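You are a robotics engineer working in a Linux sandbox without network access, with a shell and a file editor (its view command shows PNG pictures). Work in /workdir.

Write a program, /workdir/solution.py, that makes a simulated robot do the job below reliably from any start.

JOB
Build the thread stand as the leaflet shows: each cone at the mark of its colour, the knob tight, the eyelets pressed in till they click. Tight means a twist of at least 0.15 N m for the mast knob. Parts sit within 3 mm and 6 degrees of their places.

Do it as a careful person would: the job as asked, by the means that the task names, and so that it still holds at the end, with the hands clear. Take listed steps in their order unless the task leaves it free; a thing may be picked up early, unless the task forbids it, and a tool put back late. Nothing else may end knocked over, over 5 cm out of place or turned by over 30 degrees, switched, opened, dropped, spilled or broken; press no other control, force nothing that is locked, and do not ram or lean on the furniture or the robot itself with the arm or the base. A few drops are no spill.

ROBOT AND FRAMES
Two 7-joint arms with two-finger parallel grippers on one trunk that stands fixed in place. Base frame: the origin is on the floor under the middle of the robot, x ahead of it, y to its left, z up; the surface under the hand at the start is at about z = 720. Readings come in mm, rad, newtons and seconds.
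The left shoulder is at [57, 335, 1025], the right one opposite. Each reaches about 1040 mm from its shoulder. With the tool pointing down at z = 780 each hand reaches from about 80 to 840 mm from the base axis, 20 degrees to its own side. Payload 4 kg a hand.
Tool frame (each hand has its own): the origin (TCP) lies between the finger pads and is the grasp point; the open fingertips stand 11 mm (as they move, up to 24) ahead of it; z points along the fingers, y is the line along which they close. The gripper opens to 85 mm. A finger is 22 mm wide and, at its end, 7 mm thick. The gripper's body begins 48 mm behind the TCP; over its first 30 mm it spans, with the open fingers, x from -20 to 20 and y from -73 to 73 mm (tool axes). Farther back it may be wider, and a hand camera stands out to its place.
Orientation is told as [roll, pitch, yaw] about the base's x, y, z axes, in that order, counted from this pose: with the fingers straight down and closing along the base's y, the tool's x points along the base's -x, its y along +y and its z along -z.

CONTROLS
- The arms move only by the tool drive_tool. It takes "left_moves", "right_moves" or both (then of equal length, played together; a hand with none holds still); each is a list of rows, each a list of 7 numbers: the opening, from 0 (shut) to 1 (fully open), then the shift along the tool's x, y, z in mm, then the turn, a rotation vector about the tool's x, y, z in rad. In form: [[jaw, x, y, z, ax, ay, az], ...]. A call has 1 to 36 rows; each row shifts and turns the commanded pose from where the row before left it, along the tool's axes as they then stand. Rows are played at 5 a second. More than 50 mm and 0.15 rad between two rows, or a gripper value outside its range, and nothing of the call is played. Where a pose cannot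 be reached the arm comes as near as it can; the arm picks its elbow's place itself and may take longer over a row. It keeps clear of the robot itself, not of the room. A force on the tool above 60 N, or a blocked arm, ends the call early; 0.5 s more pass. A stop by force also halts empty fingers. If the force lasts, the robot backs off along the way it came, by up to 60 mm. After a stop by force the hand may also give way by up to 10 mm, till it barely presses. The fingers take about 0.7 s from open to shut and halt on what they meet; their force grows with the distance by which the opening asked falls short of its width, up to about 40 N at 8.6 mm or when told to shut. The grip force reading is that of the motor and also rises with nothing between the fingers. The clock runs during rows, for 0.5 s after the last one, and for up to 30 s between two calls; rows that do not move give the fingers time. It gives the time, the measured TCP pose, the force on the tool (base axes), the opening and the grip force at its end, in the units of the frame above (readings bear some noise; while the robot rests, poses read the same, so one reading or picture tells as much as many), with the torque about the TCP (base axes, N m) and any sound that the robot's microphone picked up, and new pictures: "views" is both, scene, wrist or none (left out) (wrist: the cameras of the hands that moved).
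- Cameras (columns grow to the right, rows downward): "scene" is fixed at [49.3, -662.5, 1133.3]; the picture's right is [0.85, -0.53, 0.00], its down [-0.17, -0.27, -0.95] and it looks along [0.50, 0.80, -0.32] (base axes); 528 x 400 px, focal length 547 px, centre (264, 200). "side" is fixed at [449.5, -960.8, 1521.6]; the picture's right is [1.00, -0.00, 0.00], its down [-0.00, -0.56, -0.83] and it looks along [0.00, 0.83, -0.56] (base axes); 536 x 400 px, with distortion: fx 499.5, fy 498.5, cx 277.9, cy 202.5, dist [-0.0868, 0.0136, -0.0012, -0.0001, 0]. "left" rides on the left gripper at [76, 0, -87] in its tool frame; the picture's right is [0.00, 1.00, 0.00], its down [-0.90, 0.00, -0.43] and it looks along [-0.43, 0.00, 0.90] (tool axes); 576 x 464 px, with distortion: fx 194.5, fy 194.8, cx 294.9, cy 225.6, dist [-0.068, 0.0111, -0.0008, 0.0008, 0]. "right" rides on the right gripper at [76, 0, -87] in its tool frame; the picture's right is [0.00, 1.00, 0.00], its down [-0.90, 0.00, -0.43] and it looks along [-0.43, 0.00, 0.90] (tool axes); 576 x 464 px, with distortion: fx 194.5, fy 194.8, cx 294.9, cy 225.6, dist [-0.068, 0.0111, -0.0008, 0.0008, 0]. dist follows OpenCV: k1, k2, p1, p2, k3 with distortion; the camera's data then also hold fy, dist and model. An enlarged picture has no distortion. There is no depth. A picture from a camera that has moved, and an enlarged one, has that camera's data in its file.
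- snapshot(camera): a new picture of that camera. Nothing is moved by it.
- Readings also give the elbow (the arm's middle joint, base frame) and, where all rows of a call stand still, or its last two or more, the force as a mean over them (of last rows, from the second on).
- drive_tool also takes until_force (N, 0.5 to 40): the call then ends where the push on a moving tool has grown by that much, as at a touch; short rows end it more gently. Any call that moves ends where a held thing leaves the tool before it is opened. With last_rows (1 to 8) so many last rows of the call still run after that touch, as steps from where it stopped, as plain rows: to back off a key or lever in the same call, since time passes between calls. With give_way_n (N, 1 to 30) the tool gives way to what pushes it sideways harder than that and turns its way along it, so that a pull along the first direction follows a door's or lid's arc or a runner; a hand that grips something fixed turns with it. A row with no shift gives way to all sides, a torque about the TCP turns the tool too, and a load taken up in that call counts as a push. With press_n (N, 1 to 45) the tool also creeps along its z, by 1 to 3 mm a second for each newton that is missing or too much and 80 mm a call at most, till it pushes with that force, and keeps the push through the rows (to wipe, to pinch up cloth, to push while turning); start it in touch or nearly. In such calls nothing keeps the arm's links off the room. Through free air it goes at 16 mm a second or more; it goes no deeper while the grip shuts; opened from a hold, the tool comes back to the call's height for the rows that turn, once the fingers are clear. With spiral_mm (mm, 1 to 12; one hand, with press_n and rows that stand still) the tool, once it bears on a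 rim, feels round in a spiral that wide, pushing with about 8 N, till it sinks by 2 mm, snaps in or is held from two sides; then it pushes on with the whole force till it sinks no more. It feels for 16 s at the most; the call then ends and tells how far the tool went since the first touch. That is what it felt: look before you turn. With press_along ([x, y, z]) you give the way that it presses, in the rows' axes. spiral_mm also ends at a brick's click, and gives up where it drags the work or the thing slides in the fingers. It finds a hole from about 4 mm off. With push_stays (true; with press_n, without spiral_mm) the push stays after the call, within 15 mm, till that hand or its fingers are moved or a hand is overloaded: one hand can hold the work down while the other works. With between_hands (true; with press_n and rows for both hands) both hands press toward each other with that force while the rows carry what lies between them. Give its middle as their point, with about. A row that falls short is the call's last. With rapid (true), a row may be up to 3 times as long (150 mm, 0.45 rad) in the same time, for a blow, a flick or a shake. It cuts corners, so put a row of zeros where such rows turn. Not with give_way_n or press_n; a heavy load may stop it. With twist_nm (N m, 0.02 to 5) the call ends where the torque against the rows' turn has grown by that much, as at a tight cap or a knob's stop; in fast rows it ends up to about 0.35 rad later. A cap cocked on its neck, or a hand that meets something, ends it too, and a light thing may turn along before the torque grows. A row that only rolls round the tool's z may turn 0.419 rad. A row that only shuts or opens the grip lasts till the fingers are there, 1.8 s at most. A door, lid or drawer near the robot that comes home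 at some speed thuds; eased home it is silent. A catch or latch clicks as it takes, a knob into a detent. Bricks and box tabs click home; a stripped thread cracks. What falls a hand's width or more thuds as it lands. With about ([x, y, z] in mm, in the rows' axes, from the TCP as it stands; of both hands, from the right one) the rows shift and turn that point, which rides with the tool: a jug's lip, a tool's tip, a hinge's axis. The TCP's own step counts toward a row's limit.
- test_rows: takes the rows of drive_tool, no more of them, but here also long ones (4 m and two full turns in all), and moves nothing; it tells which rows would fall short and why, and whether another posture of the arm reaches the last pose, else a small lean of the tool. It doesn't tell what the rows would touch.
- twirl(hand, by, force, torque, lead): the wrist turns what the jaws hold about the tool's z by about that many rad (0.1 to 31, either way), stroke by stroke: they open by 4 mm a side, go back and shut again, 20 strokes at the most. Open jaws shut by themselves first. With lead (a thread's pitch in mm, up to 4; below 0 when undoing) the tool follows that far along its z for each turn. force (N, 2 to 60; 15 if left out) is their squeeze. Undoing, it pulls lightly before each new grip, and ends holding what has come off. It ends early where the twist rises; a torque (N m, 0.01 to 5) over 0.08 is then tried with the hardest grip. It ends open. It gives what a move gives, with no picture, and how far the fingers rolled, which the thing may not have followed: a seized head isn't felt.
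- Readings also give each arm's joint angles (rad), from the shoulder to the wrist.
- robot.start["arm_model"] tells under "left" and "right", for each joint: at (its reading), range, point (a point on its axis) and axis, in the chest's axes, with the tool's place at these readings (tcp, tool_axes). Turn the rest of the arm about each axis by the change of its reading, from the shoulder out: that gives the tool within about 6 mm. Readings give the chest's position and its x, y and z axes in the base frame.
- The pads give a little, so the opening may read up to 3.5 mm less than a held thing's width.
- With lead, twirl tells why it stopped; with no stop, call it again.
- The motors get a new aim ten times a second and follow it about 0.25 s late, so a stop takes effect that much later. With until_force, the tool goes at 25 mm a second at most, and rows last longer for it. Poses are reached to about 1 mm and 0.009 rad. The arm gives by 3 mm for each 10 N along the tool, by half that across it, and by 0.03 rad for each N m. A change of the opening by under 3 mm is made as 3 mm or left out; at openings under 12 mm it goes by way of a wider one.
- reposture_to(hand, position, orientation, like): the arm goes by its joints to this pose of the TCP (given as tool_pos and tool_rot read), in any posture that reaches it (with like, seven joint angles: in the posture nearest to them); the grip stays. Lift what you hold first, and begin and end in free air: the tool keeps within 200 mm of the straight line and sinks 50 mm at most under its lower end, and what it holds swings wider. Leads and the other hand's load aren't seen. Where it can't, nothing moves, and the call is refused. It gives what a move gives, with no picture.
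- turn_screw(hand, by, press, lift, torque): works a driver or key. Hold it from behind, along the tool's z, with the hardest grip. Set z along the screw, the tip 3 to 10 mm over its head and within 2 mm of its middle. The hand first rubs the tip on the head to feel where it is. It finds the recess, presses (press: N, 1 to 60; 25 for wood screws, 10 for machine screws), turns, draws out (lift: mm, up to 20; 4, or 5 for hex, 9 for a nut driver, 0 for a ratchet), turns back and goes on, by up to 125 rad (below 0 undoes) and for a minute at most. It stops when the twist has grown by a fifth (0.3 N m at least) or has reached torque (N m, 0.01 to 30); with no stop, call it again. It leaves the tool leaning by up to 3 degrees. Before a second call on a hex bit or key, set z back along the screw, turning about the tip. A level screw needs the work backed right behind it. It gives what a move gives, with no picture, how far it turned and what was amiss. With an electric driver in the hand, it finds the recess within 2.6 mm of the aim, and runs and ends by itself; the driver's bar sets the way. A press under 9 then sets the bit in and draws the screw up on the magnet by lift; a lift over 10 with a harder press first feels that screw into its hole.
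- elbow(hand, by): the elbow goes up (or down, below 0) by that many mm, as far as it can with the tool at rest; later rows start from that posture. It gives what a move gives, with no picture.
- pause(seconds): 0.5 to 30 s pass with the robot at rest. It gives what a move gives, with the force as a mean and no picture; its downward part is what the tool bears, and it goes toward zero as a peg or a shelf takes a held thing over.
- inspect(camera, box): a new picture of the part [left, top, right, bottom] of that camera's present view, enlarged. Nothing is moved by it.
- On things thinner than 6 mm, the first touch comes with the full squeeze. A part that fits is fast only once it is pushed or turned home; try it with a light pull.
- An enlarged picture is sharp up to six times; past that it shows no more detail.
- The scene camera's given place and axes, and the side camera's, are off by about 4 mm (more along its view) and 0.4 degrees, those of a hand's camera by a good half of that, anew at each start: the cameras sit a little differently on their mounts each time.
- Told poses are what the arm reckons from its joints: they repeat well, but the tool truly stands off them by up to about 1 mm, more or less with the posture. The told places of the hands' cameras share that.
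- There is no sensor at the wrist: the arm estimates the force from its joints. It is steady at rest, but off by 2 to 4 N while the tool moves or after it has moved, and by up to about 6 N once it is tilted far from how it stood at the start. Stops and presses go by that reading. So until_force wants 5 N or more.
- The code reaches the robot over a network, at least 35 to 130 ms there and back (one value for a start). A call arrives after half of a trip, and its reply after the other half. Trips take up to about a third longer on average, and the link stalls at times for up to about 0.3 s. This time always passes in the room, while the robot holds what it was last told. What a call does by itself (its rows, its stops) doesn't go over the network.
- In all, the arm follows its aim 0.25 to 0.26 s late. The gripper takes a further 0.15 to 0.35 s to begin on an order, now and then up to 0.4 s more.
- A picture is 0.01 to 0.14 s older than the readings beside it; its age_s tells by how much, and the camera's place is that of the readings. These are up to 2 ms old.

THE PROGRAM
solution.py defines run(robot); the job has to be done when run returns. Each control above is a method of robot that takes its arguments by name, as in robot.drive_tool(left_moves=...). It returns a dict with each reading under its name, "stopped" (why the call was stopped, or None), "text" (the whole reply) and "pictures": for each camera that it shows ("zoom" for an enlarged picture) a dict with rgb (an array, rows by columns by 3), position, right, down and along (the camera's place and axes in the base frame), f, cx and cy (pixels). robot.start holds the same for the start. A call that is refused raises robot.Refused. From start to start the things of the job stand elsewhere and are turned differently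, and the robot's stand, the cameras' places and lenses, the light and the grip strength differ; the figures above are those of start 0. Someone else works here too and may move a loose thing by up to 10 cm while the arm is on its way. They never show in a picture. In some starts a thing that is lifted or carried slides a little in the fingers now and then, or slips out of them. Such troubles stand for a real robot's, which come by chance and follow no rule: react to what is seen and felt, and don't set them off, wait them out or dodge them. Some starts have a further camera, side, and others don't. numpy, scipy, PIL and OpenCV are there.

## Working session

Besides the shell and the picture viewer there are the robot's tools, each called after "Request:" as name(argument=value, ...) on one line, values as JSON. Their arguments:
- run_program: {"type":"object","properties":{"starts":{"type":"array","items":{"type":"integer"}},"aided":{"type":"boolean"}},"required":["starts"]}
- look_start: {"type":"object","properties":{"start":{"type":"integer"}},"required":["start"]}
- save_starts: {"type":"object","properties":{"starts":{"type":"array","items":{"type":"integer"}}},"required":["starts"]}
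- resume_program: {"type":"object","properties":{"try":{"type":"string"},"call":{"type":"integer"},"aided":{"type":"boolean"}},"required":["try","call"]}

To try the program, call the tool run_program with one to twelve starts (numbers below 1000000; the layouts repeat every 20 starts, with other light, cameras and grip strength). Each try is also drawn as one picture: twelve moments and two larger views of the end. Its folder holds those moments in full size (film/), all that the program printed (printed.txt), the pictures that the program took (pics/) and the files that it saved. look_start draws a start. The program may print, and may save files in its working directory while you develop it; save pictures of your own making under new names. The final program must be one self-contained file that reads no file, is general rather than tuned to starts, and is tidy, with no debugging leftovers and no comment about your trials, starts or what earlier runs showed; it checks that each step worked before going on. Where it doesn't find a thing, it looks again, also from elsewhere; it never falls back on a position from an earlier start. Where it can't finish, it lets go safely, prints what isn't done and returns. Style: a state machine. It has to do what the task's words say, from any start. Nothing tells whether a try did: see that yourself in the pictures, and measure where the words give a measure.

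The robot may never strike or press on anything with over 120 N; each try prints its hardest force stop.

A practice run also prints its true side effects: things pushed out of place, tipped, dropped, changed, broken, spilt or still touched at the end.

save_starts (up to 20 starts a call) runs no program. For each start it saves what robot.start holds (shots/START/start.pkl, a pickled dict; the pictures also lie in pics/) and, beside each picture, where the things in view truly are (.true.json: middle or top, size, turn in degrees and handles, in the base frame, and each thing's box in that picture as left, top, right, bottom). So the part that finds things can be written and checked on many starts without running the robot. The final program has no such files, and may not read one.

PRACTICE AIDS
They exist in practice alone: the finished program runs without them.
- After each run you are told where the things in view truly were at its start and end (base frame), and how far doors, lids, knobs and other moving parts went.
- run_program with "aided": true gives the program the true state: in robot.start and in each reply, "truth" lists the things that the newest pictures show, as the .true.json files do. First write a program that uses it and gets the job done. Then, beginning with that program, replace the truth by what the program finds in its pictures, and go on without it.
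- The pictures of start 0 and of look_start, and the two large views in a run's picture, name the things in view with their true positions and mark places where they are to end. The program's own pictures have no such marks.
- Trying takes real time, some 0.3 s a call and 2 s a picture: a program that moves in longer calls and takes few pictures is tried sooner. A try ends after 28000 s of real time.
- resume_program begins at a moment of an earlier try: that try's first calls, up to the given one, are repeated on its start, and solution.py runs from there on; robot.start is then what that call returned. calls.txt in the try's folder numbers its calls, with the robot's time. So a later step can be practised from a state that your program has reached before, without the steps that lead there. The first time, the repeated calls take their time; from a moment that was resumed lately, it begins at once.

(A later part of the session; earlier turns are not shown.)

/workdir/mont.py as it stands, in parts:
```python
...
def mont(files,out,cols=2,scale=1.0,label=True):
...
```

```bash
cd /workdir; cat dev/p2_models.py dev/p2_pieces.py; cat dev/p5_chart.py
```

```text
# ---------------------------------------------------------------- the parts

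PITCH = 78.0
PLATE = 14.0
SPINDLE_TOP = 84.0
SOCKET_X, SOCKET_TOP = 54.0, 54.0
PAD_HEIGHT = 8.6
ROWS = (-PITCH, 0.0, PITCH)
THREADS = ("yellow", "red", "blue")


class Kind:
    """A kind of part. Its model stands on z = 0 as it does in the finished stand.

    grip is the height of the TCP over the foot when it is held, width what the fingers then
    span, and period the turn after which it looks the same (0: it is round). A reversible
    part has two ends that are alike.
    """

    def __init__(self, name, model, grip=0.0, width=0.0, period=0.0, reversible=False, probes=None):
        self.name, self.model, self.probes = name, model, probes
        self.grip, self.width, self.period, self.reversible = grip, width, period, reversible
        self.corners = np.vstack([piece.corners for piece in model])
        self.height = self.corners[:, 2].max()
        self.middle = (self.corners.min(0) + self.corners.max(0)) / 2

    def is_shaped_like(self, other):
        return np.array_equal(self.corners, other.corners)

    def skin(self):
        return np.vstack([piece.skin(7.0) for piece in self.model if piece.solid])

    def symmetries(self):
        """The poses, in its own axes, in which the part is the same."""
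        spins = [Pose.upright((0, 0, 0), yaw) for yaw in np.arange(0, 2 * np.pi - 1e-6, self.period or deg(15))]
        flip = Pose(UP * self.height, turn((0, np.pi, 0)))
        return spins + [flip @ spin for spin in spins if self.reversible]

    def rests(self):
        """The poses in which it can lie on a level surface at the origin, the upright one first."""
        solid = [piece.corners for piece in self.model if piece.solid]
        centre = np.average([c.mean(0) for c in solid], axis=0, weights=[ConvexHull(c).volume for c in solid])
        outline = self.corners[:, ::2].round(3)
        outline = outline[ConvexHull(outline).vertices]
        poses = [Pose()]
        for a, b in zip(outline, np.roll(outline, -1, 0)):
            length, angle = np.linalg.norm(b - a), np.arctan2(*(b - a)[::-1])
            if length > 6 and 1 < (centre[::2] - a) @ (b - a) / length < length - 1 and abs(angle) > 0.1:
                lying = Pose(R=turn((0, angle, 0)))
                poses.append(lying.moved(-vec(lying(centre)[0], 0, lying(self.corners)[:, 2].min())))
        return [pose for pose in poses if not (self.reversible and pose.tilt > 3)]

    def without(self, colours):
        """The model as it looks in a light in which some colours tell nothing."""
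        return [Piece(piece.corners, None if piece.colour in colours else piece.colour, piece.layer, piece.weight)
                for piece in self.model]


def base_kind(colours):
    """The base, about the foot of its middle spindle; x points to the socket."""
    model = [Piece(block(118, 240, 0, PLATE, 10.5), weight=0),
             Piece(block(24, 24, PLATE, SOCKET_TOP, SOCKET_X), layer=1, weight=0),
             Piece(oblong(24, 24, SOCKET_TOP, SOCKET_X), layer=2, weight=0.5)]
    for colour, y in zip(colours, ROWS):
        model += [Piece(oblong(12, 36, PLATE, -37, y, 2.5), colour, 1),
                  Piece(drum((3, PLATE), (3, SPINDLE_TOP - 2.5), (1.5, SPINDLE_TOP), y=y), layer=3, weight=0.5)]
    return Kind("base", model, period=2 * np.pi)


def guide_arm_kind(colours):
    """The guide arm, about the foot of its hub."""
    model = [Piece(block(24, 184, 0, 10, -SOCKET_X), "dark"), Piece(block(30, 24, 0, 10, -27), "dark"),
             Piece(post((24, 0), (24, 20)), "dark"), Piece(oblong(8.2, 8.2, 19), "hole", 1, 0.5)]
    for colour, hole, dot in zip(colours, ROWS, (-60, -18, 60)):
        model += [Piece(circle(6, 10, -SOCKET_X, dot), colour, 1),
                  Piece(circle(5, 9.5, -SOCKET_X, hole), "hole", 1, 0.5)]
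    return Kind("guide arm", model, grip=26, width=24, period=2 * np.pi)


def cone_kind(colour):
    model = [Piece(drum((26.7, 2), (17.8, 97.5)), colour), Piece(drum((9.9, 97.5), (9.4, 108)), layer=1),
             Piece(circle(7.6, 108), "hole", 2), Piece(drum((26.7, 0), (26.7, 2)), layer=-1, weight=0)]
    return Kind(f"{colour} cone", model, grip=75, width=44)


PAD = Kind("pad", [Piece(drum((27, 0), (27, PAD_HEIGHT)), "grey"), Piece(circle(3.55, PAD_HEIGHT), "hole", 1)],
           grip=22.6, width=54, reversible=True)
HOLDER = Kind("cone holder", [Piece(drum((17.2, 0), (13.2, 40)), "white"), Piece(circle(3.45, 40), "hole", 1)],
              grip=38, width=31)
CONES = {colour: cone_kind(colour) for colour in THREADS}
LOWER_MAST = Kind("lower mast", [Piece(post((10, 0), (12, 1), (12, 119), (10, 120)), "metal"),
                                 Piece(oblong(11, 11, 119.5), layer=1, weight=0.5)],
                  grip=112, width=12, period=np.pi / 2, reversible=True)
COUPLER = Kind("coupler", [Piece(post((23, 0), (23, 64)), "dark"), Piece(oblong(14.4, 14.4, 64), layer=1, weight=0.5)],
               grip=58, width=23, period=np.pi / 2, reversible=True)
UPPER_MAST = Kind("threaded mast", [Piece(post((10, 0), (12, 1), (12, 110)), "metal"),
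                                    Piece(post((8, 110), (8, 129), (7, 129.5))),
                                    Piece(drum((2.8, 129.5), (2.8, 140.5), (2, 141.5)))],
                  grip=101, width=12, period=np.pi / 2)
KNOB = Kind("knob", [Piece(drum((13.9, 3.8), (13.9, 14.7)), "green"), Piece(circle(3.25, 14.7), "hole", 1),
                     Piece(drum((8, 0), (8, 3.8)), weight=0)], grip=26.5, width=27.5)
EYELET = Kind("eyelet", [Piece(drum((8, 9), (8, 17.5), (6.5, 19)), "white"),
                         Piece(drum((4, 0), (5, 1.5), (5, 9)), "white")], grip=35.5, width=16)
THREAD_PITCH = 1.0
THREAD_START = 5.7
# The guide arm in the base's axes, as its weight makes the mast lean.
SAGGING_ARM = Pose((SOCKET_X - 6.3, 0, 247.8), turn((0, deg(-3.5), 0)))

# The rack, about the foot of its first eyelet; x runs along it to the masts.
RACK_TOP = 32.0
RACK = Kind("rack", [Piece(block(206.5, 53.5, 0, RACK_TOP, 76.7), weight=0.3)], period=2 * np.pi)
RACK_PLACES = [(EYELET, vec(x, 0, RACK_TOP - 9)) for x in (0, 35, 70)]
RACK_PLACES += [(LOWER_MAST, vec(111.5, 0, 7)), (UPPER_MAST, vec(157.5, 0, 7))]


def rack_with(places):
    """The rack as it looks with parts in it. Standing masts mirror the wood and have no colour."""
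    parts = [Piece(piece.corners + place, piece.colour if kind is EYELET else None, piece.layer + 1, piece.weight)
             for kind, place in places for piece in kind.model if piece is not EYELET.model[1]]
    return Kind("rack", RACK.model + parts, period=2 * np.pi)


# The leaflet on its prop, about the middle of its foot.
LEAFLET = Kind("leaflet", [Piece([(x, y, z) for x, z in ((-2, 0), (150, 268), (190, 0)) for y in (-214, 214)])],
               period=2 * np.pi,
               probes=[("white", [(8, y, 15) for y in range(-200, 201, 25)],
                        [(-9, y, 0) for y in range(-200, 201, 25)])]
               + [("white", [(x, side * 204, x * 1.75 + 2) for x in (5, 10, 15)],
                   [(x, side * 218, x * 1.75 + 2) for x in (0, 3, 6)]) for side in (1, -1)])

# The table with the wall behind it, about a point on its middle line.
TABLE_DEPTH = 590.0
ROOM = Kind("table", [Piece(block(100, 3000, 0, 1200, TABLE_DEPTH / 2 + 50)), Piece(block(TABLE_DEPTH, 3000, -40, 0))],
            period=2 * np.pi,
            probes=[("wood", *[[(side * (TABLE_DEPTH / 2 + out), y, 0) for y in range(-300, 301, 20)]
                               for out in (-7, 7)]) for side in (1, -1)])


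# ---------------------------------------------------------------- convex shapes

# The way in which red, green and blue change at the edge of a patch of each colour.
SHADES = {None: (0, 0, 0), "metal": (0, 0, 0), "grey": (-0.5, -0.2, 0.4), "dark": (-0.33, -0.33, -0.33),
          "hole": (-0.33, -0.33, -0.33), "white": (-0.1, 0.1, 0.7), "red": (0.6, -0.6, 0.0), "yellow": (0.3, 0.3, -0.6),
          "blue": (-0.6, 0.0, 0.6), "green": (-0.6, 0.6, 0.0)}
DULL = ("white", "grey", "dark")


class Piece:
    """A convex piece of a model.

    Layers count upward. A flat piece shows only from above, and one of weight 0 is not looked for.
    """

    def __init__(self, corners, colour=None, layer=0, weight=1.0):
        self.corners = np.asarray(corners, float)
        self.foot, self.solid = self.corners[:, 2].min(), np.ptp(self.corners[:, 2]) > 1e-6
        self.colour, self.layer, self.weight = colour, layer, weight

    def covers(self, other, eye):
        """Whether the other piece's outline does not show where it lies against this one."""
        return self.solid and (self.layer - other.layer) * (eye[2] - max(self.foot, other.foot)) >= 0

    def planes(self):
        few = self.corners[::3] if len(self.corners) >= 96 else self.corners
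        return np.unique(ConvexHull(few).equations.round(5), axis=0)

    def skin(self, spacing):
        """Points spread over the surface."""
        points = []
        for a, b, c in self.corners[ConvexHull(self.corners).simplices]:
            count = int(np.ceil(max(map(np.linalg.norm, (b - a, c - a, c - b))) / spacing))
            u, v = np.array([(i, j) for i in range(count + 1) for j in range(count + 1 - i)]).T / count
            points.append(a + u[:, None] * (b - a) + v[:, None] * (c - a))
        points = np.vstack([self.corners, *points])
        return points[np.unique(np.round(points / spacing), axis=0, return_index=True)[1]]


class Solid:
    """A solid piece at its place in the room."""

    def __init__(self, piece, pose):
        self.corners = pose(piece.corners)
        self.low, self.high = self.corners.min(0), self.corners.max(0)
        self.normals = piece.planes[:, :3] @ pose.R.T
        self.offsets = piece.planes[:, 3] - self.normals @ pose.p

    def gap(self, points, limit):
        """About how far the nearest of the points is, up to a limit; below 0 if it is inside."""
        near = points[np.all((points > self.low - limit) & (points < self.high + limit), axis=1)]
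        return min(limit, (near @ self.normals.T + self.offsets).max(1).min()) if len(near) else limit

    def hides(self, eye, points, margin=1.0):
        """Which of the points lie behind it."""
        rays = points - eye
        length = np.linalg.norm(rays, axis=1)
        rate = rays / length[:, None] @ self.normals.T
        when = (margin - self.normals @ eye - self.offsets) / np.where(np.abs(rate) < 1e-9, 1e-9, rate)
        enter = np.where(rate < 0, when, 0).max(1, initial=0)
        leave = np.where(rate < 0, np.inf, when).min(1)
        return enter < np.minimum(leave, length - 2.5 * margin)


def solids_of(model, pose):
    return [Solid(piece, pose) for piece in model if piece.solid]


def circle(radius, z, x=0.0, y=0.0, count=48):
    angles = np.linspace(0, 2 * np.pi, count, endpoint=False)
    return np.column_stack([x + radius * np.cos(angles), y + radius * np.sin(angles), np.full(count, z)])


def oblong(depth, width, z, x=0.0, y=0.0, corner=0.0):
    signs = ((1, 1), (-1, 1), (-1, -1), (1, -1))
    return np.vstack([circle(corner, z, x + a * (depth / 2 - corner), y + b * (width / 2 - corner),
                             16 if corner else 1) for a, b in signs])


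def drum(*rings, x=0.0, y=0.0):
    """A round solid from the radius and height of its rings."""
    return np.vstack([circle(radius, z, x, y) for radius, z in rings])


def post(*squares):
    """A square solid from the width and height of its sections."""
    return np.vstack([oblong(width, width, z) for width, z in squares])


def block(depth, width, low, high, x=0.0, y=0.0):
    return np.vstack([oblong(depth, width, low, x, y), oblong(depth, width, high, x, y)])


# ---------------------------------------------------------------- finding things

COLOURS = ("metal", "grey", "dark", "white", "red", "yellow", "blue", "green", "wood")
CELL = 3.0
BORDER = 150
FOUND = 0.55


def colour_masks(view):
    """For each of COLOURS, the pixels that have it, judged against the wood of the table."""
    level = np.log(cv2.GaussianBlur(view.rgb, (0, 0), 0.7) + 8)
    red, warm, light = level[..., 0] - level[..., 1], level[..., 1] - level[..., 2], level.mean(-1)
    wood = (red > 0.04) & (red < 0.36) & (warm > 0.16) & (warm < 0.5)
    if wood.sum() < 500:
        return dict.fromkeys(COLOURS, np.zeros_like(wood))
    red, warm = red - np.median(red[wood]), warm - np.median(warm[wood])
    weights = wood.astype(np.float32) + 1e-3
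    light = light - cv2.GaussianBlur(light * weights, (0, 0), 14) / cv2.GaussianBlur(weights, (0, 0), 14)
    plain = (warm < -0.15) & (warm > -0.56) & (red > -0.42) & (red < 0.0)
    return {"metal": plain & (light > -0.75), "grey": plain & (light > -0.75) & (light < 0.2),
            "dark": (plain & (light < -0.35)) | (light < -0.9), "white": plain & (light > 0.02),
            "red": (red > 0.35) & (warm < 0), "yellow": (warm > 0.4) & (np.abs(red) < 0.2),
            "blue": (red < -0.36) & (warm < -0.56), "green": (red < -0.5) & (warm > -0.3),
            "wood": (np.abs(red) < 0.2) & (warm > -0.15) & (warm < 0.3)}


def silhouette(view, solids, margin):
    """The pixels that solids cover, and a margin round them."""
    covered = np.zeros(view.rgb.shape[:2], np.uint8)
    for solid in solids:
        cv2.fillConvexPoly(covered, cv2.convexHull(view.project(solid.corners).astype(np.int32)), 1)
    return cv2.dilate(covered, np.ones((2 * margin + 1,) * 2)) > 0


def novelties(view, wood, known):
    """The pixels that show something unknown: all but wood on the table, and bluish things on the base plate."""
    plate = [solid for solid in known if abs(solid.high[2] - TABLE - PLATE) < 0.1]
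    on_plate, hidden = silhouette(view, plate, 2), silhouette(view, [s for s in known if s not in plate], 2)
    level = np.log(cv2.GaussianBlur(view.rgb, (0, 0), 0.7) + 8)
    warmth, bare = level[..., 0] - level[..., 2], on_plate & ~hidden
    bluish = warmth < (np.median(warmth[bare]) if bare.any() else 0) - 0.07
    return np.where(on_plate, bluish, ~wood) & ~hidden


class Chart:
    """What several whole views show over a patch of the table, level by level.

    With the solids of the known things, it also tells where there is something new of any colour.
    """

    def __init__(self, views, low, high, known=None):
        self.views, self.low = views, np.array(low[:2], float)
        axes = [np.arange(a, b, CELL) for a, b in zip(low[:2], high[:2])]
        self.grid = np.stack(np.meshgrid(*axes, [TABLE], indexing="ij"), -1)[:, :, 0]
        self.colours = COLOURS + ("new",) if known else COLOURS
        self.masks, self.levels = [], {}
        for view in views:
            masks = colour_masks(view)
            if known:
                masks["new"] = novelties(view, masks["wood"], known)
            free = np.float32(~silhouette(view, view.hand_solids, 3))
            self.masks.append([masks[colour] * free for colour in self.colours] + [free])

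    def level(self, height):
        """For each colour, the share of the views that show it at each place at this height."""
        height = 5 * round(height / 5) if height < 50 else 10 * round(height / 10)
        if height not in self.levels:
            points, total = self.grid + UP * height, 0.0
            for view, masks in zip(self.views, self.masks):
                rays = points - view.camera.p
                steep = (np.maximum(-rays[..., 2:], 0) / np.linalg.norm(rays, axis=-1, keepdims=True)) ** 4
                pixels = view.project(points).astype(np.float32)
                total = total + steep * np.dstack([cv2.remap(mask, pixels, None, cv2.INTER_LINEAR) for mask in masks])
            shares = np.moveaxis(total[..., :-1] / (total[..., -1:] + 0.01), -1, 0).astype(np.float32)
            self.levels[height] = {colour: np.pad(share, BORDER, "edge") for colour, share in zip(self.colours, shares)}
        return self.levels[height]

    def mean(self, colour, points):
        """For each place of a model, the share of its points that have a colour."""
        rows, columns = self.grid.shape[:2]
        cells = np.round(points[:, :2] / CELL).astype(int) + BORDER
        total = sum(self.level(z)[colour][i:i + rows, j:j + columns] for (i, j), z in zip(cells, points[:, 2]))
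        return total / len(points)

    def score(self, kind, pose):
        """For each place, how well a kind that rests there in a pose would stand out."""
        def contrast(colour, inner, outer):
            return self.mean(colour, inner) - 0.8 * self.mean(colour, outer)

        patches = probes(kind, pose)
        score = np.mean([contrast(*patch) for patch in patches], axis=0)
        if "new" in self.colours and kind.width:
            inner, outer = patches[0][1:]
            score = np.maximum(score * (0.6 + 0.4 * self.mean("new", inner)), 0.8 * contrast("new", inner, outer))
        return score

    def guesses(self, kind, poses, count):
        """The likeliest places for a kind that rests in one of the poses: scores and poses."""
        scores = np.array([self.score(kind, pose) for pose in poses])
        best = ndimage.gaussian_filter(scores.max(0), 0.7)
        peaks = np.argwhere((best == ndimage.maximum_filter(best, 9)) & (best > 0.25))
        peaks = sorted(peaks, key=lambda cell: -best[tuple(cell)])[:count]
        return [(float(best[i, j]), poses[scores[:, i, j].argmax()].moved(self.grid[i, j])) for i, j in peaks]


def probes(kind, pose):
    """For each coloured piece, points that should have its colour and points that should not."""
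    if kind.probes:
        return [(colour, pose(inner), pose(outer)) for colour, inner, outer in kind.probes]
    found, ways = [], circle(1, 0, count=10)
    for piece in kind.model:
        if piece.colour in COLOURS:
            corners = pose(piece.corners)
            middle = corners.mean(0)
            few = corners[np.linspace(0, len(corners) - 1, min(len(corners), 14)).astype(int)] - middle
            inner = middle + np.vstack([few * (0.7 if piece.solid else 0.5), few[::3] * 0.35])
            outer = [corners[(corners @ (ways + UP * rise).T).argmax(0)] + ways * 7 for rise in (-0.5, 0.5)]
            found.append((piece.colour, inner, np.vstack(outer)))
    return found


def turns_of(kind, middle=0.0, span=np.pi, step=deg(6)):
    """Upright poses at the origin that differ for this kind."""
    if not kind.period:
        return [Pose()]
    span = min(span, kind.period / 2)
    step = step if kind.period > np.pi else deg(15)
    return [Pose.upright((0, 0, 0), middle + yaw) for yaw in np.arange(-span, span - 1e-6, step)]


def lies_of(kind):
    """For each way in which a part can come to rest, the poses at the origin that differ for its kind."""
    lies = [turns_of(kind)]
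    for rest in kind.rests[1:]:
        if kind.period > np.pi or rest.R[2, 0] > -1e-3:
            span = 0.1 if rest.tilt > 3.1 and not kind.period else np.pi if kind.reversible else 2 * np.pi
            lies.append([Pose.upright((0, 0, 0), yaw) @ rest for yaw in np.arange(0, span, deg(10))])
    return lies


def tipped(kind, pose, angle):
    """A resting pose with one end propped up."""
    middle, level = pose(kind.middle), pose(kind.corners)[:, 2].min()
    pose = Pose(middle, turn(pose.R[:, 1] * angle)) @ pose.moved(-middle)
    return pose.raised(level - pose(kind.corners)[:, 2].min())


def on_table(kind, pose, size=4.0):
    """The ways in which a thing that rests on a level surface may be off."""
    spins = kind.period or abs(pose.R[2, 2]) < 0.95
    return leeway((size, size, 0), (0, 0, 0.1 if spins else 0), lever=pose.p - pose(kind.middle))
```

```bash
cd /workdir; python3 - <<'E'
import cv2,sys
from mont import mont
ims=[]
for n in ['480_zoom','481_right','496_zoom','499_zoom','502_zoom','506_zoom','548_zoom','549_left','640_zoom','699_zoom','759_zoom','807_zoom']:
    im=cv2.imread(f'runs/028_start784/pics/{n}.png')
    cv2.putText(im,n,(3,16),0,.6,(0,255,0),1); ims.append(im)
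mont(ims,'/tmp/m.png',4,0.75)
E
cat mont.py
```

```text
import sys,cv2,numpy as np
def mont(files,out,cols=2,scale=1.0,label=True):
    ims=[cv2.imread(f) if isinstance(f,str) else f for f in files]
    ims=[cv2.resize(i,None,fx=scale,fy=scale,interpolation=cv2.INTER_CUBIC if scale>1 else cv2.INTER_AREA) for i in ims]
    h=max(i.shape[0] for i in ims); w=max(i.shape[1] for i in ims)
    rows=(len(ims)+cols-1)//cols
    M=np.zeros((rows*h,cols*w,3),np.uint8)
    for k,i in enumerate(ims):
        r,c=divmod(k,cols); M[r*h:r*h+i.shape[0],c*w:c*w+i.shape[1]]=i
        if label and isinstance(files[k],str):
            cv2.putText(M,'/'.join(files[k].split('/')[-3::2]),(c*w+3,r*h+14),0,0.45,(0,255,0),1)
    cv2.imwrite(out,M)
if __name__=='__main__':
    mont(sys.argv[4:],sys.argv[1],int(sys.argv[2]),float(sys.argv[3]))
```

View /tmp/m.png

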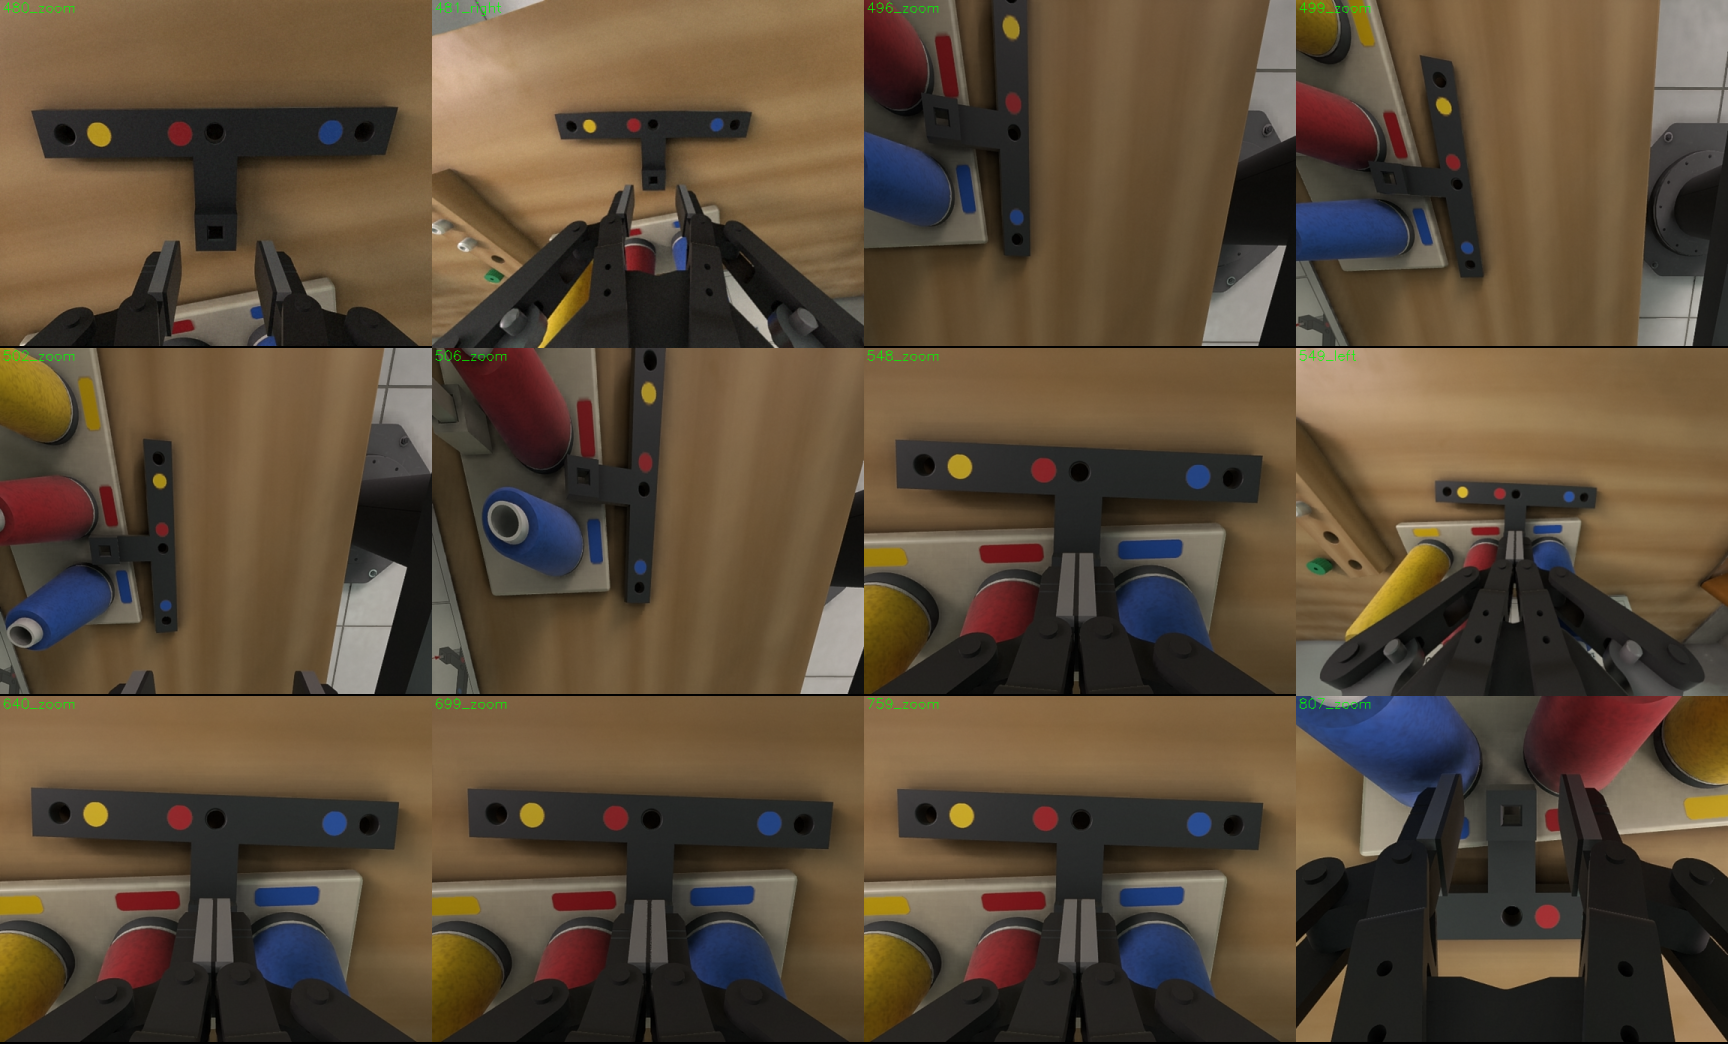

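```bash
cd /workdir; cat dev/p3_vision.py; cat dev/off.py; cat runs/028_start784/pics/496_zoom.json
```

```text
# ---------------------------------------------------------------- pictures and model fits

LENS_SPREAD = np.array([2.0, 2.0, 2.0, 0.004, 0.004, 0.004])


class Lens:
    """A hand camera's told mount in the tool's axes, and how far its true pose is off that."""

    def __init__(self, mount):
        self.mount = mount
        self.error = Pose()


class View:
    """A picture from a hand's camera, with the camera's pose when it was taken."""

    def __init__(self, picture, lens):
        self.rgb = np.asarray(picture["rgb"], np.float32)
        axes = np.array([picture["right"], picture["down"], picture["along"]], float).T
        self.told = Pose(picture["position"], Rotation.from_matrix(axes).as_matrix())
        self.lens = lens
        self.f = np.array([picture["f"], picture.get("fy", picture["f"])], float)
        self.centre = np.array([picture["cx"], picture["cy"]], float)
        self.dist = picture.get("dist")
        self.size = np.array(self.rgb.shape[1::-1])
        self.hand_solids = []
        self._smooth = {}

    @property
    def camera(self):
        return self.told @ self.lens.error

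    @property
    def tool(self):
        return self.told @ self.lens.mount.inverse()

    def project(self, points, camera=None):
        camera = camera or self.camera
        local = (np.asarray(points, float) - camera.p) @ camera.R
        flat = np.clip(local[..., :2] / np.maximum(local[..., 2:], 1.0), -4, 4)
        if self.dist is not None:
            k1, k2, p1, p2 = self.dist[:4]
            x, y = flat[..., 0], flat[..., 1]
            r2 = x * x + y * y
            gain = 1 + k1 * r2 + k2 * r2 * r2
            flat = np.stack([x * gain + 2 * p1 * x * y + p2 * (r2 + 2 * x * x),
                             y * gain + 2 * p2 * x * y + p1 * (r2 + 2 * y * y)], -1)
        return flat * self.f + self.centre - 0.5

    def scale(self, point):
        """Pixels per mm at a point."""
        camera = self.camera
        return self.f[0] / max((point - camera.p) @ camera.R[:, 2], 20.0)

    def inside(self, pixels, margin=3):
        return np.all((pixels >= margin) & (pixels < self.size - 1 - margin), axis=-1)

    def read(self, pixels, blur=0.0):
        """The colours at a two-dimensional array of pixel places."""
        blur = round(blur * 2) / 2
        if blur not in self._smooth:
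            self._smooth[blur] = cv2.GaussianBlur(self.rgb, (0, 0), blur) if blur else self.rgb
        return cv2.remap(self._smooth[blur], pixels.astype(np.float32), None, cv2.INTER_LINEAR,
                         borderMode=cv2.BORDER_REPLICATE)

    def shows(self, points, solids=()):
        """Which points are in the picture, and behind neither the hand nor the solids."""
        eye = self.camera.p
        shown = self.inside(self.project(points))
        if shown.any():
            low, high = np.minimum(points.min(0), eye), np.maximum(points.max(0), eye)
            for solid in [*self.hand_solids, *solids]:
                if np.all(solid.low < high + 2) and np.all(solid.high > low - 2):
                    shown[shown] = ~solid.hides(eye, points[shown])
        return shown


class Edges:
    """Points along a model's outline as one view shows it, with their outward normals."""

    def __init__(self, view, model, pose, solids=()):
        self.view = view
        eye = pose.inverse()(view.camera.p)
        pieces = [p for p in model if p.solid or eye[2] > p.foot]
        flat = [view.project(pose(p.corners)).astype(np.float32) for p in pieces]
        rings = [cv2.convexHull(f, clockwise=False, returnPoints=False)[:, 0] for f in flat]
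        rows = [(np.zeros((0, 3)), np.zeros((0, 2)), np.zeros((0, 3)), np.zeros(0))]
        for piece, pixels, ring in zip(pieces, flat, rings):
            if not piece.weight or len(ring) < 3:
                continue
            following = np.roll(ring, -1)
            sides = (pixels[following] - pixels[ring]).astype(float)
            length = np.linalg.norm(sides, axis=1) + 1e-9
            ends = np.cumsum(length)
            count = int(np.clip(ends[-1] / 4, 16, 140))
            along = (np.arange(count) + 0.5) * ends[-1] / count
            k = np.minimum(np.searchsorted(ends, along), len(ring) - 1)
            share = ((along - ends[k] + length[k]) / length[k])[:, None]
            points = piece.corners[ring[k]] * (1 - share) + piece.corners[following[k]] * share
            normals = sides[k][:, ::-1] * [1, -1] / length[k][:, None]
            outside = view.project(pose(points)) + normals * 0.7
            keep = np.ones(count, bool)
            for cover, corners, outline in zip(pieces, flat, rings):
                if cover is not piece and cover.covers(piece, eye):
                    keep &= ~within(corners[outline], outside)
            rows.append((points[keep], normals[keep], np.tile(SHADES[piece.colour], (keep.sum(), 1)),
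                         np.full(keep.sum(), piece.weight)))
        columns = [np.concatenate(column) for column in zip(*rows)]
        shown = view.shows(pose(columns[0]), solids)
        self.points, self.normals, self.shades, self.weights = (column[shown] for column in columns)
        self.share = shown.mean() if len(shown) else 0.0

    def contrast(self, pixels, blur):
        """How clearly the expected edge shows at pixels (points x places x 2), and the colour step."""
        half = self.normals[:, None] * max(0.8, blur)
        inner, outer = self.view.read(pixels - half, blur), self.view.read(pixels + half, blur)
        change = inner - outer
        signed = np.any(self.shades != 0, axis=1)[:, None]
        step = np.where(signed, np.einsum("ijk,ik->ij", change, self.shades),
                        np.sqrt((change ** 2).mean(-1)))
        return step / ((inner + outer).mean(-1) / 2 + 40), step

    def seek(self, pose, reach):
        """Finds where the picture's edges lie, within reach (pixels) along each normal."""
        start = self.view.project(pose(self.points))
        blur = float(np.clip(reach / 5, 1.0, 3.0))
        offsets = np.linspace(-reach, reach, 2 * int(min(reach * 2, 20)) + 1)
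        clear, step = self.contrast(start[:, None] + offsets[:, None] * self.normals[:, None], blur)
        middle = step[:, 1:-1]
        peak = (middle >= step[:, :-2]) & (middle > step[:, 2:])
        merit = np.sqrt(np.maximum(clear[:, 1:-1], 0)) * np.exp(-(offsets[1:-1] / reach) ** 2) * peak
        best = merit.argmax(1) + 1
        row = np.arange(len(best))
        before, top, after = (step[row, best + k] for k in (-1, 0, 1))
        fine = np.clip(0.5 * (after - before) / np.maximum(2 * top - before - after, 1e-6), -1, 1)
        self.found = start + (offsets[best] + fine * (offsets[1] - offsets[0]))[:, None] * self.normals
        self.trust = np.clip((clear[row, best] - 0.01) / 0.05, 0, 1) * peak[row, best - 1]
        self.reach = np.full(len(best), reach)

    def misfit(self, pose):
        return ((self.view.project(pose(self.points)) - self.found) * self.normals).sum(1)


def within(polygon, pixels):
    """Which pixels lie in a convex polygon, as cv2.convexHull orders it."""
    sides = np.roll(polygon, -1, 0) - polygon
    away = pixels[:, None] - polygon
    return np.all(sides[:, 0] * away[..., 1] - sides[:, 1] * away[..., 0] >= 0, axis=1)


def slide_to_match(views, model, pose, radius, solids=(), axes=np.eye(3)[:2]):
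    """The best match of the outline when it is slid along two axes: score and pose."""
    sets = [e for e in (Edges(v, model, pose, solids) for v in views) if len(e.points) >= 10]
    if not sets:
        return 0.0, pose
    scales = [e.view.scale(pose(e.points.mean(0))) for e in sets]
    step = max(radius / 14, 1.0 / max(scales))
    line = np.arange(-np.ceil(radius / step), np.ceil(radius / step) + 1) * step
    shifts = np.stack(np.meshgrid(line, line), -1).reshape(-1, 2) @ axes
    score = 0.0
    for edges, scale in zip(sets, scales):
        pixels = edges.view.project(pose(edges.points)[:, None] + shifts)
        clear = edges.contrast(pixels, float(np.clip(step * scale * 0.7, 1, 4)))[0]
        score = score + edges.weights @ (np.tanh(clear / 0.12) * edges.view.inside(pixels))
    return float(score.max() / sum(e.weights.sum() for e in sets)), pose.moved(shifts[score.argmax()])


def leeway(shifts, turns, axes=np.eye(3), lever=np.zeros(3)):
    """The ways in which a pose may be off: shifts along and turns about axes (columns).

    lever leads from the point that it turns about to its origin.
    """
    rows = [np.r_[axis * size, 0, 0, 0] for axis, size in zip(axes.T, shifts) if size]
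    rows += [np.r_[np.cross(axis, lever), axis] * size for axis, size in zip(axes.T, turns) if size]
    return np.array(rows)


def fit(views, model, pose, ways, reach=3.0, solids=(), lens=None):
    """Fits a model's pose, and the error of a lens if one is given, to the edges in the views.

    Gives the pose and the share of the visible outline that the pictures bear out.
    """
    first, first_error = pose, lens and lens.error
    amount = np.zeros(len(ways) + (6 if lens else 0))

    def take(values):
        if lens:
            lens.error = first_error.nudged(values[-6:] * LENS_SPREAD)
        return first.nudged(values[:len(ways)] @ ways)

    def misfit(values):
        trial = take(values)
        return np.concatenate([e.misfit(trial) for e in sets])

    for span in np.geomspace(max(reach, 0.8), 0.8, 4).tolist() + [0.8]:
        sets = [e for e in (Edges(v, model, pose, solids) for v in views) if len(e.points) >= 8]
        if not sets:
            return first, 0.0
        for edges in sets:
            edges.seek(pose, max(span * edges.view.scale(pose(edges.points.mean(0))), 2.5))
        limit, trust, weight = (np.concatenate(c) for c in zip(*[(e.reach, e.trust, e.weights) for e in sets]))
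        miss = misfit(amount)
        slope = np.array([(misfit(amount + d) - miss) / 0.01 for d in np.eye(len(amount)) * 0.01]).T
        for _ in range(4):
            share = 0.25 * weight * trust / (1 + (miss / (0.25 * limit)) ** 2) / np.maximum(limit / 4, 1) ** 2
            normal = slope.T @ (slope * share[:, None]) + np.eye(len(amount))
            change = -np.linalg.solve(normal, slope.T @ (share * miss) + amount)
            amount, miss = amount + change, miss + slope @ change
        pose = take(amount)
    return pose, float(weight @ (trust * (np.abs(miss) < 0.5 * limit)) / weight.sum())

# offline helpers: views and scenes from a run's log
import sys,pickle,glob,time
sys.path.insert(0,'/workdir'); from mont import mont
exec(''.join(open(f'/workdir/dev/{f}.py').read() for f in 'p1_geom p2_pieces p2_models p3_vision p4_hand p5_chart p6_scene p7_plan p8_job'.split()))
np.set_printoptions(suppress=True,linewidth=200,precision=2)
@functools.lru_cache
def load(run):
    d=glob.glob(f'/workdir/runs/{run}')[0]
    return pickle.load(open(d+'/log.pkl','rb')),pickle.load(open(d+'/saved.pkl','rb'))
def getview(run,i):
    e=load(run)[0][i]; p=dict(e['pic']); p['rgb']=cv2.imdecode(np.frombuffer(p['rgb'],np.uint8),1)
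    lens=Lens(Pose(*e['mount'])); lens.error=Pose(*e['err']); v=View(p,lens); v.hand_solids=solids_of(hand_shape(round(e['width']))[0],v.tool); v.index=i; return v
def getscene(run,call):
    S=load(run)[1][call]; sc=Scene(); K={k.name:k for k in [PAD,HOLDER,*CONES.values(),LOWER_MAST,COUPLER,UPPER_MAST,KNOB,EYELET,RACK,LEAFLET]}
    K['base']=base_kind(S['colours']); K['guide arm']=guide_arm_kind(S['colours'])
    for n,p,h in S['things']: sc.add(K[n],Pose(*p))
    for t,(n,p,h) in zip(sc.things,S['things']): t.host=None if h is None else sc.things[h]
    sc.base,sc.rack,sc.room=sc.things[S['base']],sc.things[S['rack']],Thing(ROOM,Pose(*S['room']))
    return sc,S,K
PAL=dict(metal=(90,90,90),grey=(140,140,140),dark=(60,0,60),white=(255,255,255),red=(0,0,255),yellow=(0,255,255),blue=(255,0,0),green=(0,255,0),wood=(40,80,120))
def maskpic(v):
    im=np.zeros(v.rgb.shape,np.uint8)
    for c,m in sorted(colour_masks(v).items(),key=lambda e:e[0]!='wood'): im[m>0.5]=PAL[c]
    return im
def bgr(v): return np.ascontiguousarray(v.rgb.astype(np.uint8)[:,:,::-1])
{"position": [401.2, 77.2, 1045.4], "right": [-1.0, -0.0039, 0.0006], "down": [-0.0032, 0.9029, 0.4298], "along": [-0.0023, 0.4298, -0.9029], "f": 403.3, "cx": 274.8, "cy": 513.7, "age_s": 0.036}
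```

```bash
cd /workdir; cat dev/dbg.py dev/res.py dev/t12.py dev/x9.py; cat dev/build.sh
```

```text
import pickle,traceback,time,re
np.set_printoptions(suppress=True,linewidth=200,precision=2)
STATES='wake find_base calibrate survey choose approach drag grip carry line_up insert lower try_again fasten run_down tighten press let_go check recover set_down abandon follow_base search review finish report'.split()+globals().get('MORE_STATES',[])
LOG=[]; TAG=['']; TXT=[]; JOB=[None]; CALLS=[0]; TRUE={}; TROUBLES=[]; T0=time.time()
def say(*a):
    j=JOB[0]; TXT.append(f"[{CALLS[0]} {j.hands[0].readings['time_s'] if j else 0:.0f}s] "+' '.join(str(x) for x in a))
def ps(p): return f"{p.p} yaw {np.degrees(p.yaw):.1f} tilt {np.degrees(p.tilt):.1f}"
_view=Hand.view
def _v(self,picture):
    p=dict(picture); p['rgb']=cv2.imencode('.jpg',p['rgb'],[cv2.IMWRITE_JPEG_QUALITY,96,cv2.IMWRITE_JPEG_SAMPLING_FACTOR,cv2.IMWRITE_JPEG_SAMPLING_FACTOR_444])[1].tobytes()
    LOG.append(dict(tag=TAG[0],hand=self.name,pic=p,mount=(self.lens.mount.p,self.lens.mount.R),err=(self.lens.error.p,self.lens.error.R),width=self.opening,tool=(self.pose.p,self.pose.R),t=self.readings.get('time_s'),call=CALLS[0],fits=[]))
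    v=_view(self,picture); v.index=len(LOG)-1; return v
Hand.view=_v
_fit=fit
def fit(views,model,pose,ways,reach=3.0,solids=(),lens=None):
    p,s=_fit(views,model,pose,ways,reach,solids,lens)
    if len(views)<2 or lens or TAG[0].startswith('review') or (views[0].f[0]>500 and TAG[0].startswith('search')):
        n=0
        for v in views:
            e=Edges(v,model,p,solids); n+=len(e.points)
            LOG[v.index]['fits'].append(dict(px=v.project(p(e.points)),start=(pose.p,pose.R),pose=(p.p,p.R),support=s,ways=ways,reach=reach))
        say(f"  fit v{[v.index for v in views]} sup {s:.2f} n {n} moved {p.p-pose.p} {np.degrees(turn_vector(p.R@pose.R.T)).round(1)}")
    return p,s
_spot=Scene.spot
def _sp(self,chart,kind,poses,*a,**k):
    r=_spot(self,chart,kind,poses,*a,**k)
    if r and r[0][0]>(.5 if kind.name in('base','rack') else .3): say('  spot',kind.name,[f"{m:.2f}@{p.p.round()}t{np.degrees(p.tilt):.0f}" for m,p in r[:4]])
    return r
Scene.spot=_sp
_note=Hand.note
def _n(self,reply):
    if reply['stopped']: say('  STOP',reply['stopped'][:110],'F',reply[self.name+'_force'],'at',reply[self.name+'_tool_pos'])
    for m in re.findall(r'(?im)^.*(?:sound|click|thud|crack|fell short|falls short).*$',reply['text']): say('  HEARD',m[:200])
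    return _note(self,reply)
Hand.note=_n
_settle=Hand.settle; _pause=Hand.pause
def _s(self,tool,point=(0,0,0),within=.5):
    E=[]
    def rec():
        c=self.seen.inverse()@tool; E.append(f"{(tool(point)-self.seen(point)).round(1)}{np.linalg.norm(turn_vector(c.R))*1000:.0f}")
    def p(seconds=.5): _pause(self,seconds); rec()
    self.pause=p
    try: _settle(self,tool,point,within)
    finally: del self.pause; E and say('  settle',len(E),E[-1])
def _p(self,seconds=.5):
    _pause(self,seconds)
    if TAG[0].split(':')[0] in('tighten','press'):
        m=JOB[0].move; say('  F',self.force,'T',self.torque,f"h {m.height:.1f} w {self.opening:.1f}")
Hand.settle=_s; Hand.pause=_p
_go=Hand.go
def _g(self,poses,step=45.0):
    try: _go(self,poses,step)
    except Trouble:
        g=poses[-1]; say('  SHORT at',ps(self.pose),'for',ps(g),'d',round(self.pose.distance(g),1),'J',self.reading('joint angles'),f'slack {self.arm.slack(g):.0f} wind {np.degrees(self.arm.winding(g)):.0f}','lean',g.R[:,2]); raise
Hand.go=_g
_after=Job.after_trouble
def _a(self,t):
    say('TROUBLE',type(t).__name__,str(t)[:200]); TROUBLES.append(f"{CALLS[0]}:{TAG[0]}:{str(t)[:34]}"); return _after(self,t)
Job.after_trouble=_a
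SAVED={}; SAVE_AT=('choose','search','review','approach')
def kinds_by_name(job):
    K={k.name:k for k in [PAD,HOLDER,*CONES.values(),LOWER_MAST,COUPLER,UPPER_MAST,KNOB,EYELET,RACK,LEAFLET]}
    K['base']=base_kind(job.colours); K['guide arm']=guide_arm_kind(job.colours); return K
def pr(p): return (p.p.tolist(),p.R.tolist())
def dump(job,name):
    sc=job.scene; T=sc.things; ix=lambda t: T.index(t) if t in T else None
    return dict(call=CALLS[0],state='choose' if name=='approach' else name,colours=job.colours,things=[(t.kind.name,pr(t.seat),ix(t.host)) for t in T],base=ix(sc.base),rack=ix(sc.rack),
      room=pr(sc.room.pose),bounds=sc.bounds,steps=[ix(s.thing) for s in job.steps],done=[s.done for s in job.steps],missing=ix(job.missing),
      step=job.steps.index(job.step) if job.step else None,
      hands={h.name:dict(mount=pr(h.lens.mount),err=pr(h.lens.error),aim=pr(h.aim),jaw=h.jaw) for h in job.hands},
      start={k:job.robot.start[k] for k in ('arm_model','chest position','chest axes')})
def restore(job,S):
    sc=job.scene; job.colours=S['colours']; K=kinds_by_name(job); job.uncalibrated=[]
    for n,p,h in S['things']: sc.add(K[n],Pose(*p))
    for t,(n,p,h) in zip(sc.things,S['things']): t.host=None if h is None else sc.things[h]
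    sc.base,sc.rack,sc.room=sc.things[S['base']],sc.things[S['rack']],Thing(ROOM,Pose(*S['room']))
    job.steps=leaflet_steps(sc.base,job.colours,K['guide arm']); job.set_bounds()
    for u in (sc,*job.hands): u.bounds=S.get('bounds') or u.bounds
    for s,i,d in zip(job.steps,S['steps'],S.get('done') or [i is not None for i in S['steps']]): s.thing=None if i is None else sc.things[i]; s.done=d
    job.missing=None if S.get('missing') is None else sc.things[S['missing']]; job.step=None if S['step'] is None else job.steps[S['step']]
    for h in job.hands:
        d=S['hands'][h.name]; h.lens.mount=Pose(*d['mount']); h.lens.error=Pose(*d['err']); h.jaw=d['jaw']
        if d['aim']: h.aim=Pose(*d['aim'])
    return getattr(job,globals().get('RESUME_STATE') or S['state'])
RESUME=globals().get('RESUME')
if RESUME: CALLS[0]=RESUME['call']; Job.wake=lambda self: restore(self,RESUME)
def truth(r):
    T=r.get('truth') if isinstance(r,dict) else None
    if isinstance(T,dict): T=T.get('things')
    for t in T or []:
        key=(t['name'],*t['centre'],t.get('tilt'))
        old=TRUE.setdefault(t['name'],[])
        if not any(np.linalg.norm(np.subtract(t['centre'],c))<2.5 for c in old):
            old.append(t['centre'])
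            if JOB[0] and JOB[0].steps: say('  TRUE',t['name'],t['centre'],'tilt',t.get('tilt'),'yaw',t.get('yaw'),t.get('foot_top_z'))
class Counted:
    def __init__(s,r): s.r=r; s.start={**(RESUME['start'] if RESUME else {}),**r.start}; s.Refused=r.Refused; truth(r.start)
    def __getattr__(s,n):
        f=getattr(s.r,n)
        def g(**k):
            CALLS[0]+=1; r=f(**k); truth(r); return r
        return g
def flush():
    pickle.dump(SAVED,open('saved.pkl','wb')); open('log.txt','w').write('\n'.join(TXT)+'\n')
def _wrap(name):
    f=getattr(Job,name)
    def g(self,*a,**k):
        JOB[0]=self; TAG[0]=name+(':'+self.step.kind.name if self.step else '')
        extra=''; m=self.move
        if name in('carry','insert','let_go','fasten','try_again','lower'):
            h=m.hand; extra=f"w {h.opening:.1f} F {h.force} hold {h.hold.p}"
            if name in('let_go','fasten','try_again','lower'): extra+=' inseat '+ps(m.target.inverse()@h.held)
        if name in('run_down','tighten'): extra=f"angle {self.screwing.angle:.2f} in {self.screwing.first:.2f}..{self.screwing.last:.2f} h {self.screwing.height:.2f} T {m.hand.torque} F {m.hand.force} j7 {m.hand.reading('joint angles')[6]}"
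        if name=='approach': extra=f"{m.hand.name} {ps(m.thing.pose@m.grasp)} -> {ps(m.target@m.grasp)}"
        if name=='choose' and m is not None: extra='local '+ps(m.thing.seat)
        say(TAG[0],extra)
        if name in SAVE_AT and CALLS[0] not in SAVED: SAVED[CALLS[0]]=dump(self,name)
        t=time.process_time()
        try: return f(self,*a,**k)
        finally:
            if time.process_time()-t>6: say(f'  cpu {time.process_time()-t:.0f}')
    g.__name__=name; setattr(Job,name,g)
for _k in STATES:
    if hasattr(Job,_k): _wrap(_k)
_run=run
def run(robot):
    try: _run(Counted(robot))
    except BaseException as e:
        say(traceback.format_exc()); print('EXC',repr(e)[:200],TAG[0])
    finally:
        print(f'{time.time()-T0:.0f}s real',TROUBLES[:6],len(TROUBLES))
        pickle.dump(LOG,open('log.pkl','wb')); flush()
# usage: res.py run call  -> writes r.py
import sys,pickle,glob,numpy as np
S=pickle.load(open(glob.glob(f'/workdir/runs/{sys.argv[1]}')[0]+'/saved.pkl','rb'))
if len(sys.argv)<3: print({k:(v['state'],sum(i is not None for i in v['steps'])) for k,v in S.items()}); sys.exit()
def plain(o):
    if isinstance(o,dict): return {k:plain(v) for k,v in o.items()}
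    if isinstance(o,(list,tuple,np.ndarray)): return [plain(v) for v in o]
    return o.item() if isinstance(o,np.generic) else o
open('/workdir/dev/r.py','w').write('\nRESUME='+repr(plain(S[int(sys.argv[2])]))+'\n')
# guesses and identify of logged searches: t12.py run call...
exec(open('/workdir/dev/off.py').read())
import re
run=sys.argv[1]; L,SV=load(run); txt=open(glob.glob(f'/workdir/runs/{run}')[0]+'/log.txt').read().split('\n')
calls=[int(c) for c in sys.argv[2:]] or [int(l[1:].split()[0]) for l in txt if '] search:' in l]
for call in calls:
    sc,S,K=getscene(run,call)
    if S['missing'] is None: continue
    th=sc.things[S['missing']]; idx=[i for i,e in enumerate(L) if e['call']>call and e['tag'].startswith('search')]
    idx=[i for i in idx if not (L[i]['fits'] and len(L[i]['fits'])<5)][:3]; V=[getview(run,i) for i in idx]
    job=Job.__new__(Job); job.scene=sc; job.steps=leaflet_steps(sc.base,S['colours'],K['guide arm'])
    for s,i in zip(job.steps,S['steps']): s.thing=None if i is None else sc.things[i]
    place=vec(*th.middle[:2],720); true=[l for l in txt if 'TRUE' in l and int(l[1:].split()[0])<=call+3][-1]
    print(call,th.kind.name,idx,re.sub(r'.*TRUE ','',true)[:60])
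    G=job.guesses(th,Chart(V,place-200,place+200,sc.solids(th)))
    for g in G[:4]:
        t0=time.time(); s,p,h=sc.identify(V,th,g)
        print(f"    {g.middle.round()}t{np.degrees(g.pose.tilt):.0f} -> {s:.2f} {p(th.kind.middle).round()} t{np.degrees(p.tilt):.0f} {time.time()-t0:.0f}s")
        if s>.7: pickle.dump((p.p,p.R),open('/tmp/pose.pkl','wb')); break

# stop once the troubled part is in place
_choose=Job.choose; FIRST=[]
def _c(self):
    FIRST.append(sum(s.done for s in self.steps))
    if FIRST[-1]>FIRST[0]: return self.finish
    return _choose(self)
Job.choose=_c
#!/bin/bash
cd /workdir/dev
cat p1_geom.py p2_pieces.py p2_models.py p3_vision.py p4_hand.py p5_chart.py p6_scene.py p7_plan.py p8_job.py > /workdir/solution.py
if [ "$1" != final ]; then
  [ -n "$1" ] && cat "$@" >> /workdir/solution.py
  cat dbg.py >> /workdir/solution.py
fi
python3 -c "import ast;ast.parse(open('/workdir/solution.py').read())"; python3 -m pyflakes /workdir/solution.py 2>/dev/null | head
```

```bash
cd /workdir/dev; ./build.sh; tail -3 ../solution.py
```

```text
    finally:
        print(f'{time.time()-T0:.0f}s real',TROUBLES[:6],len(TROUBLES))
        pickle.dump(LOG,open('log.pkl','wb')); flush()
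```

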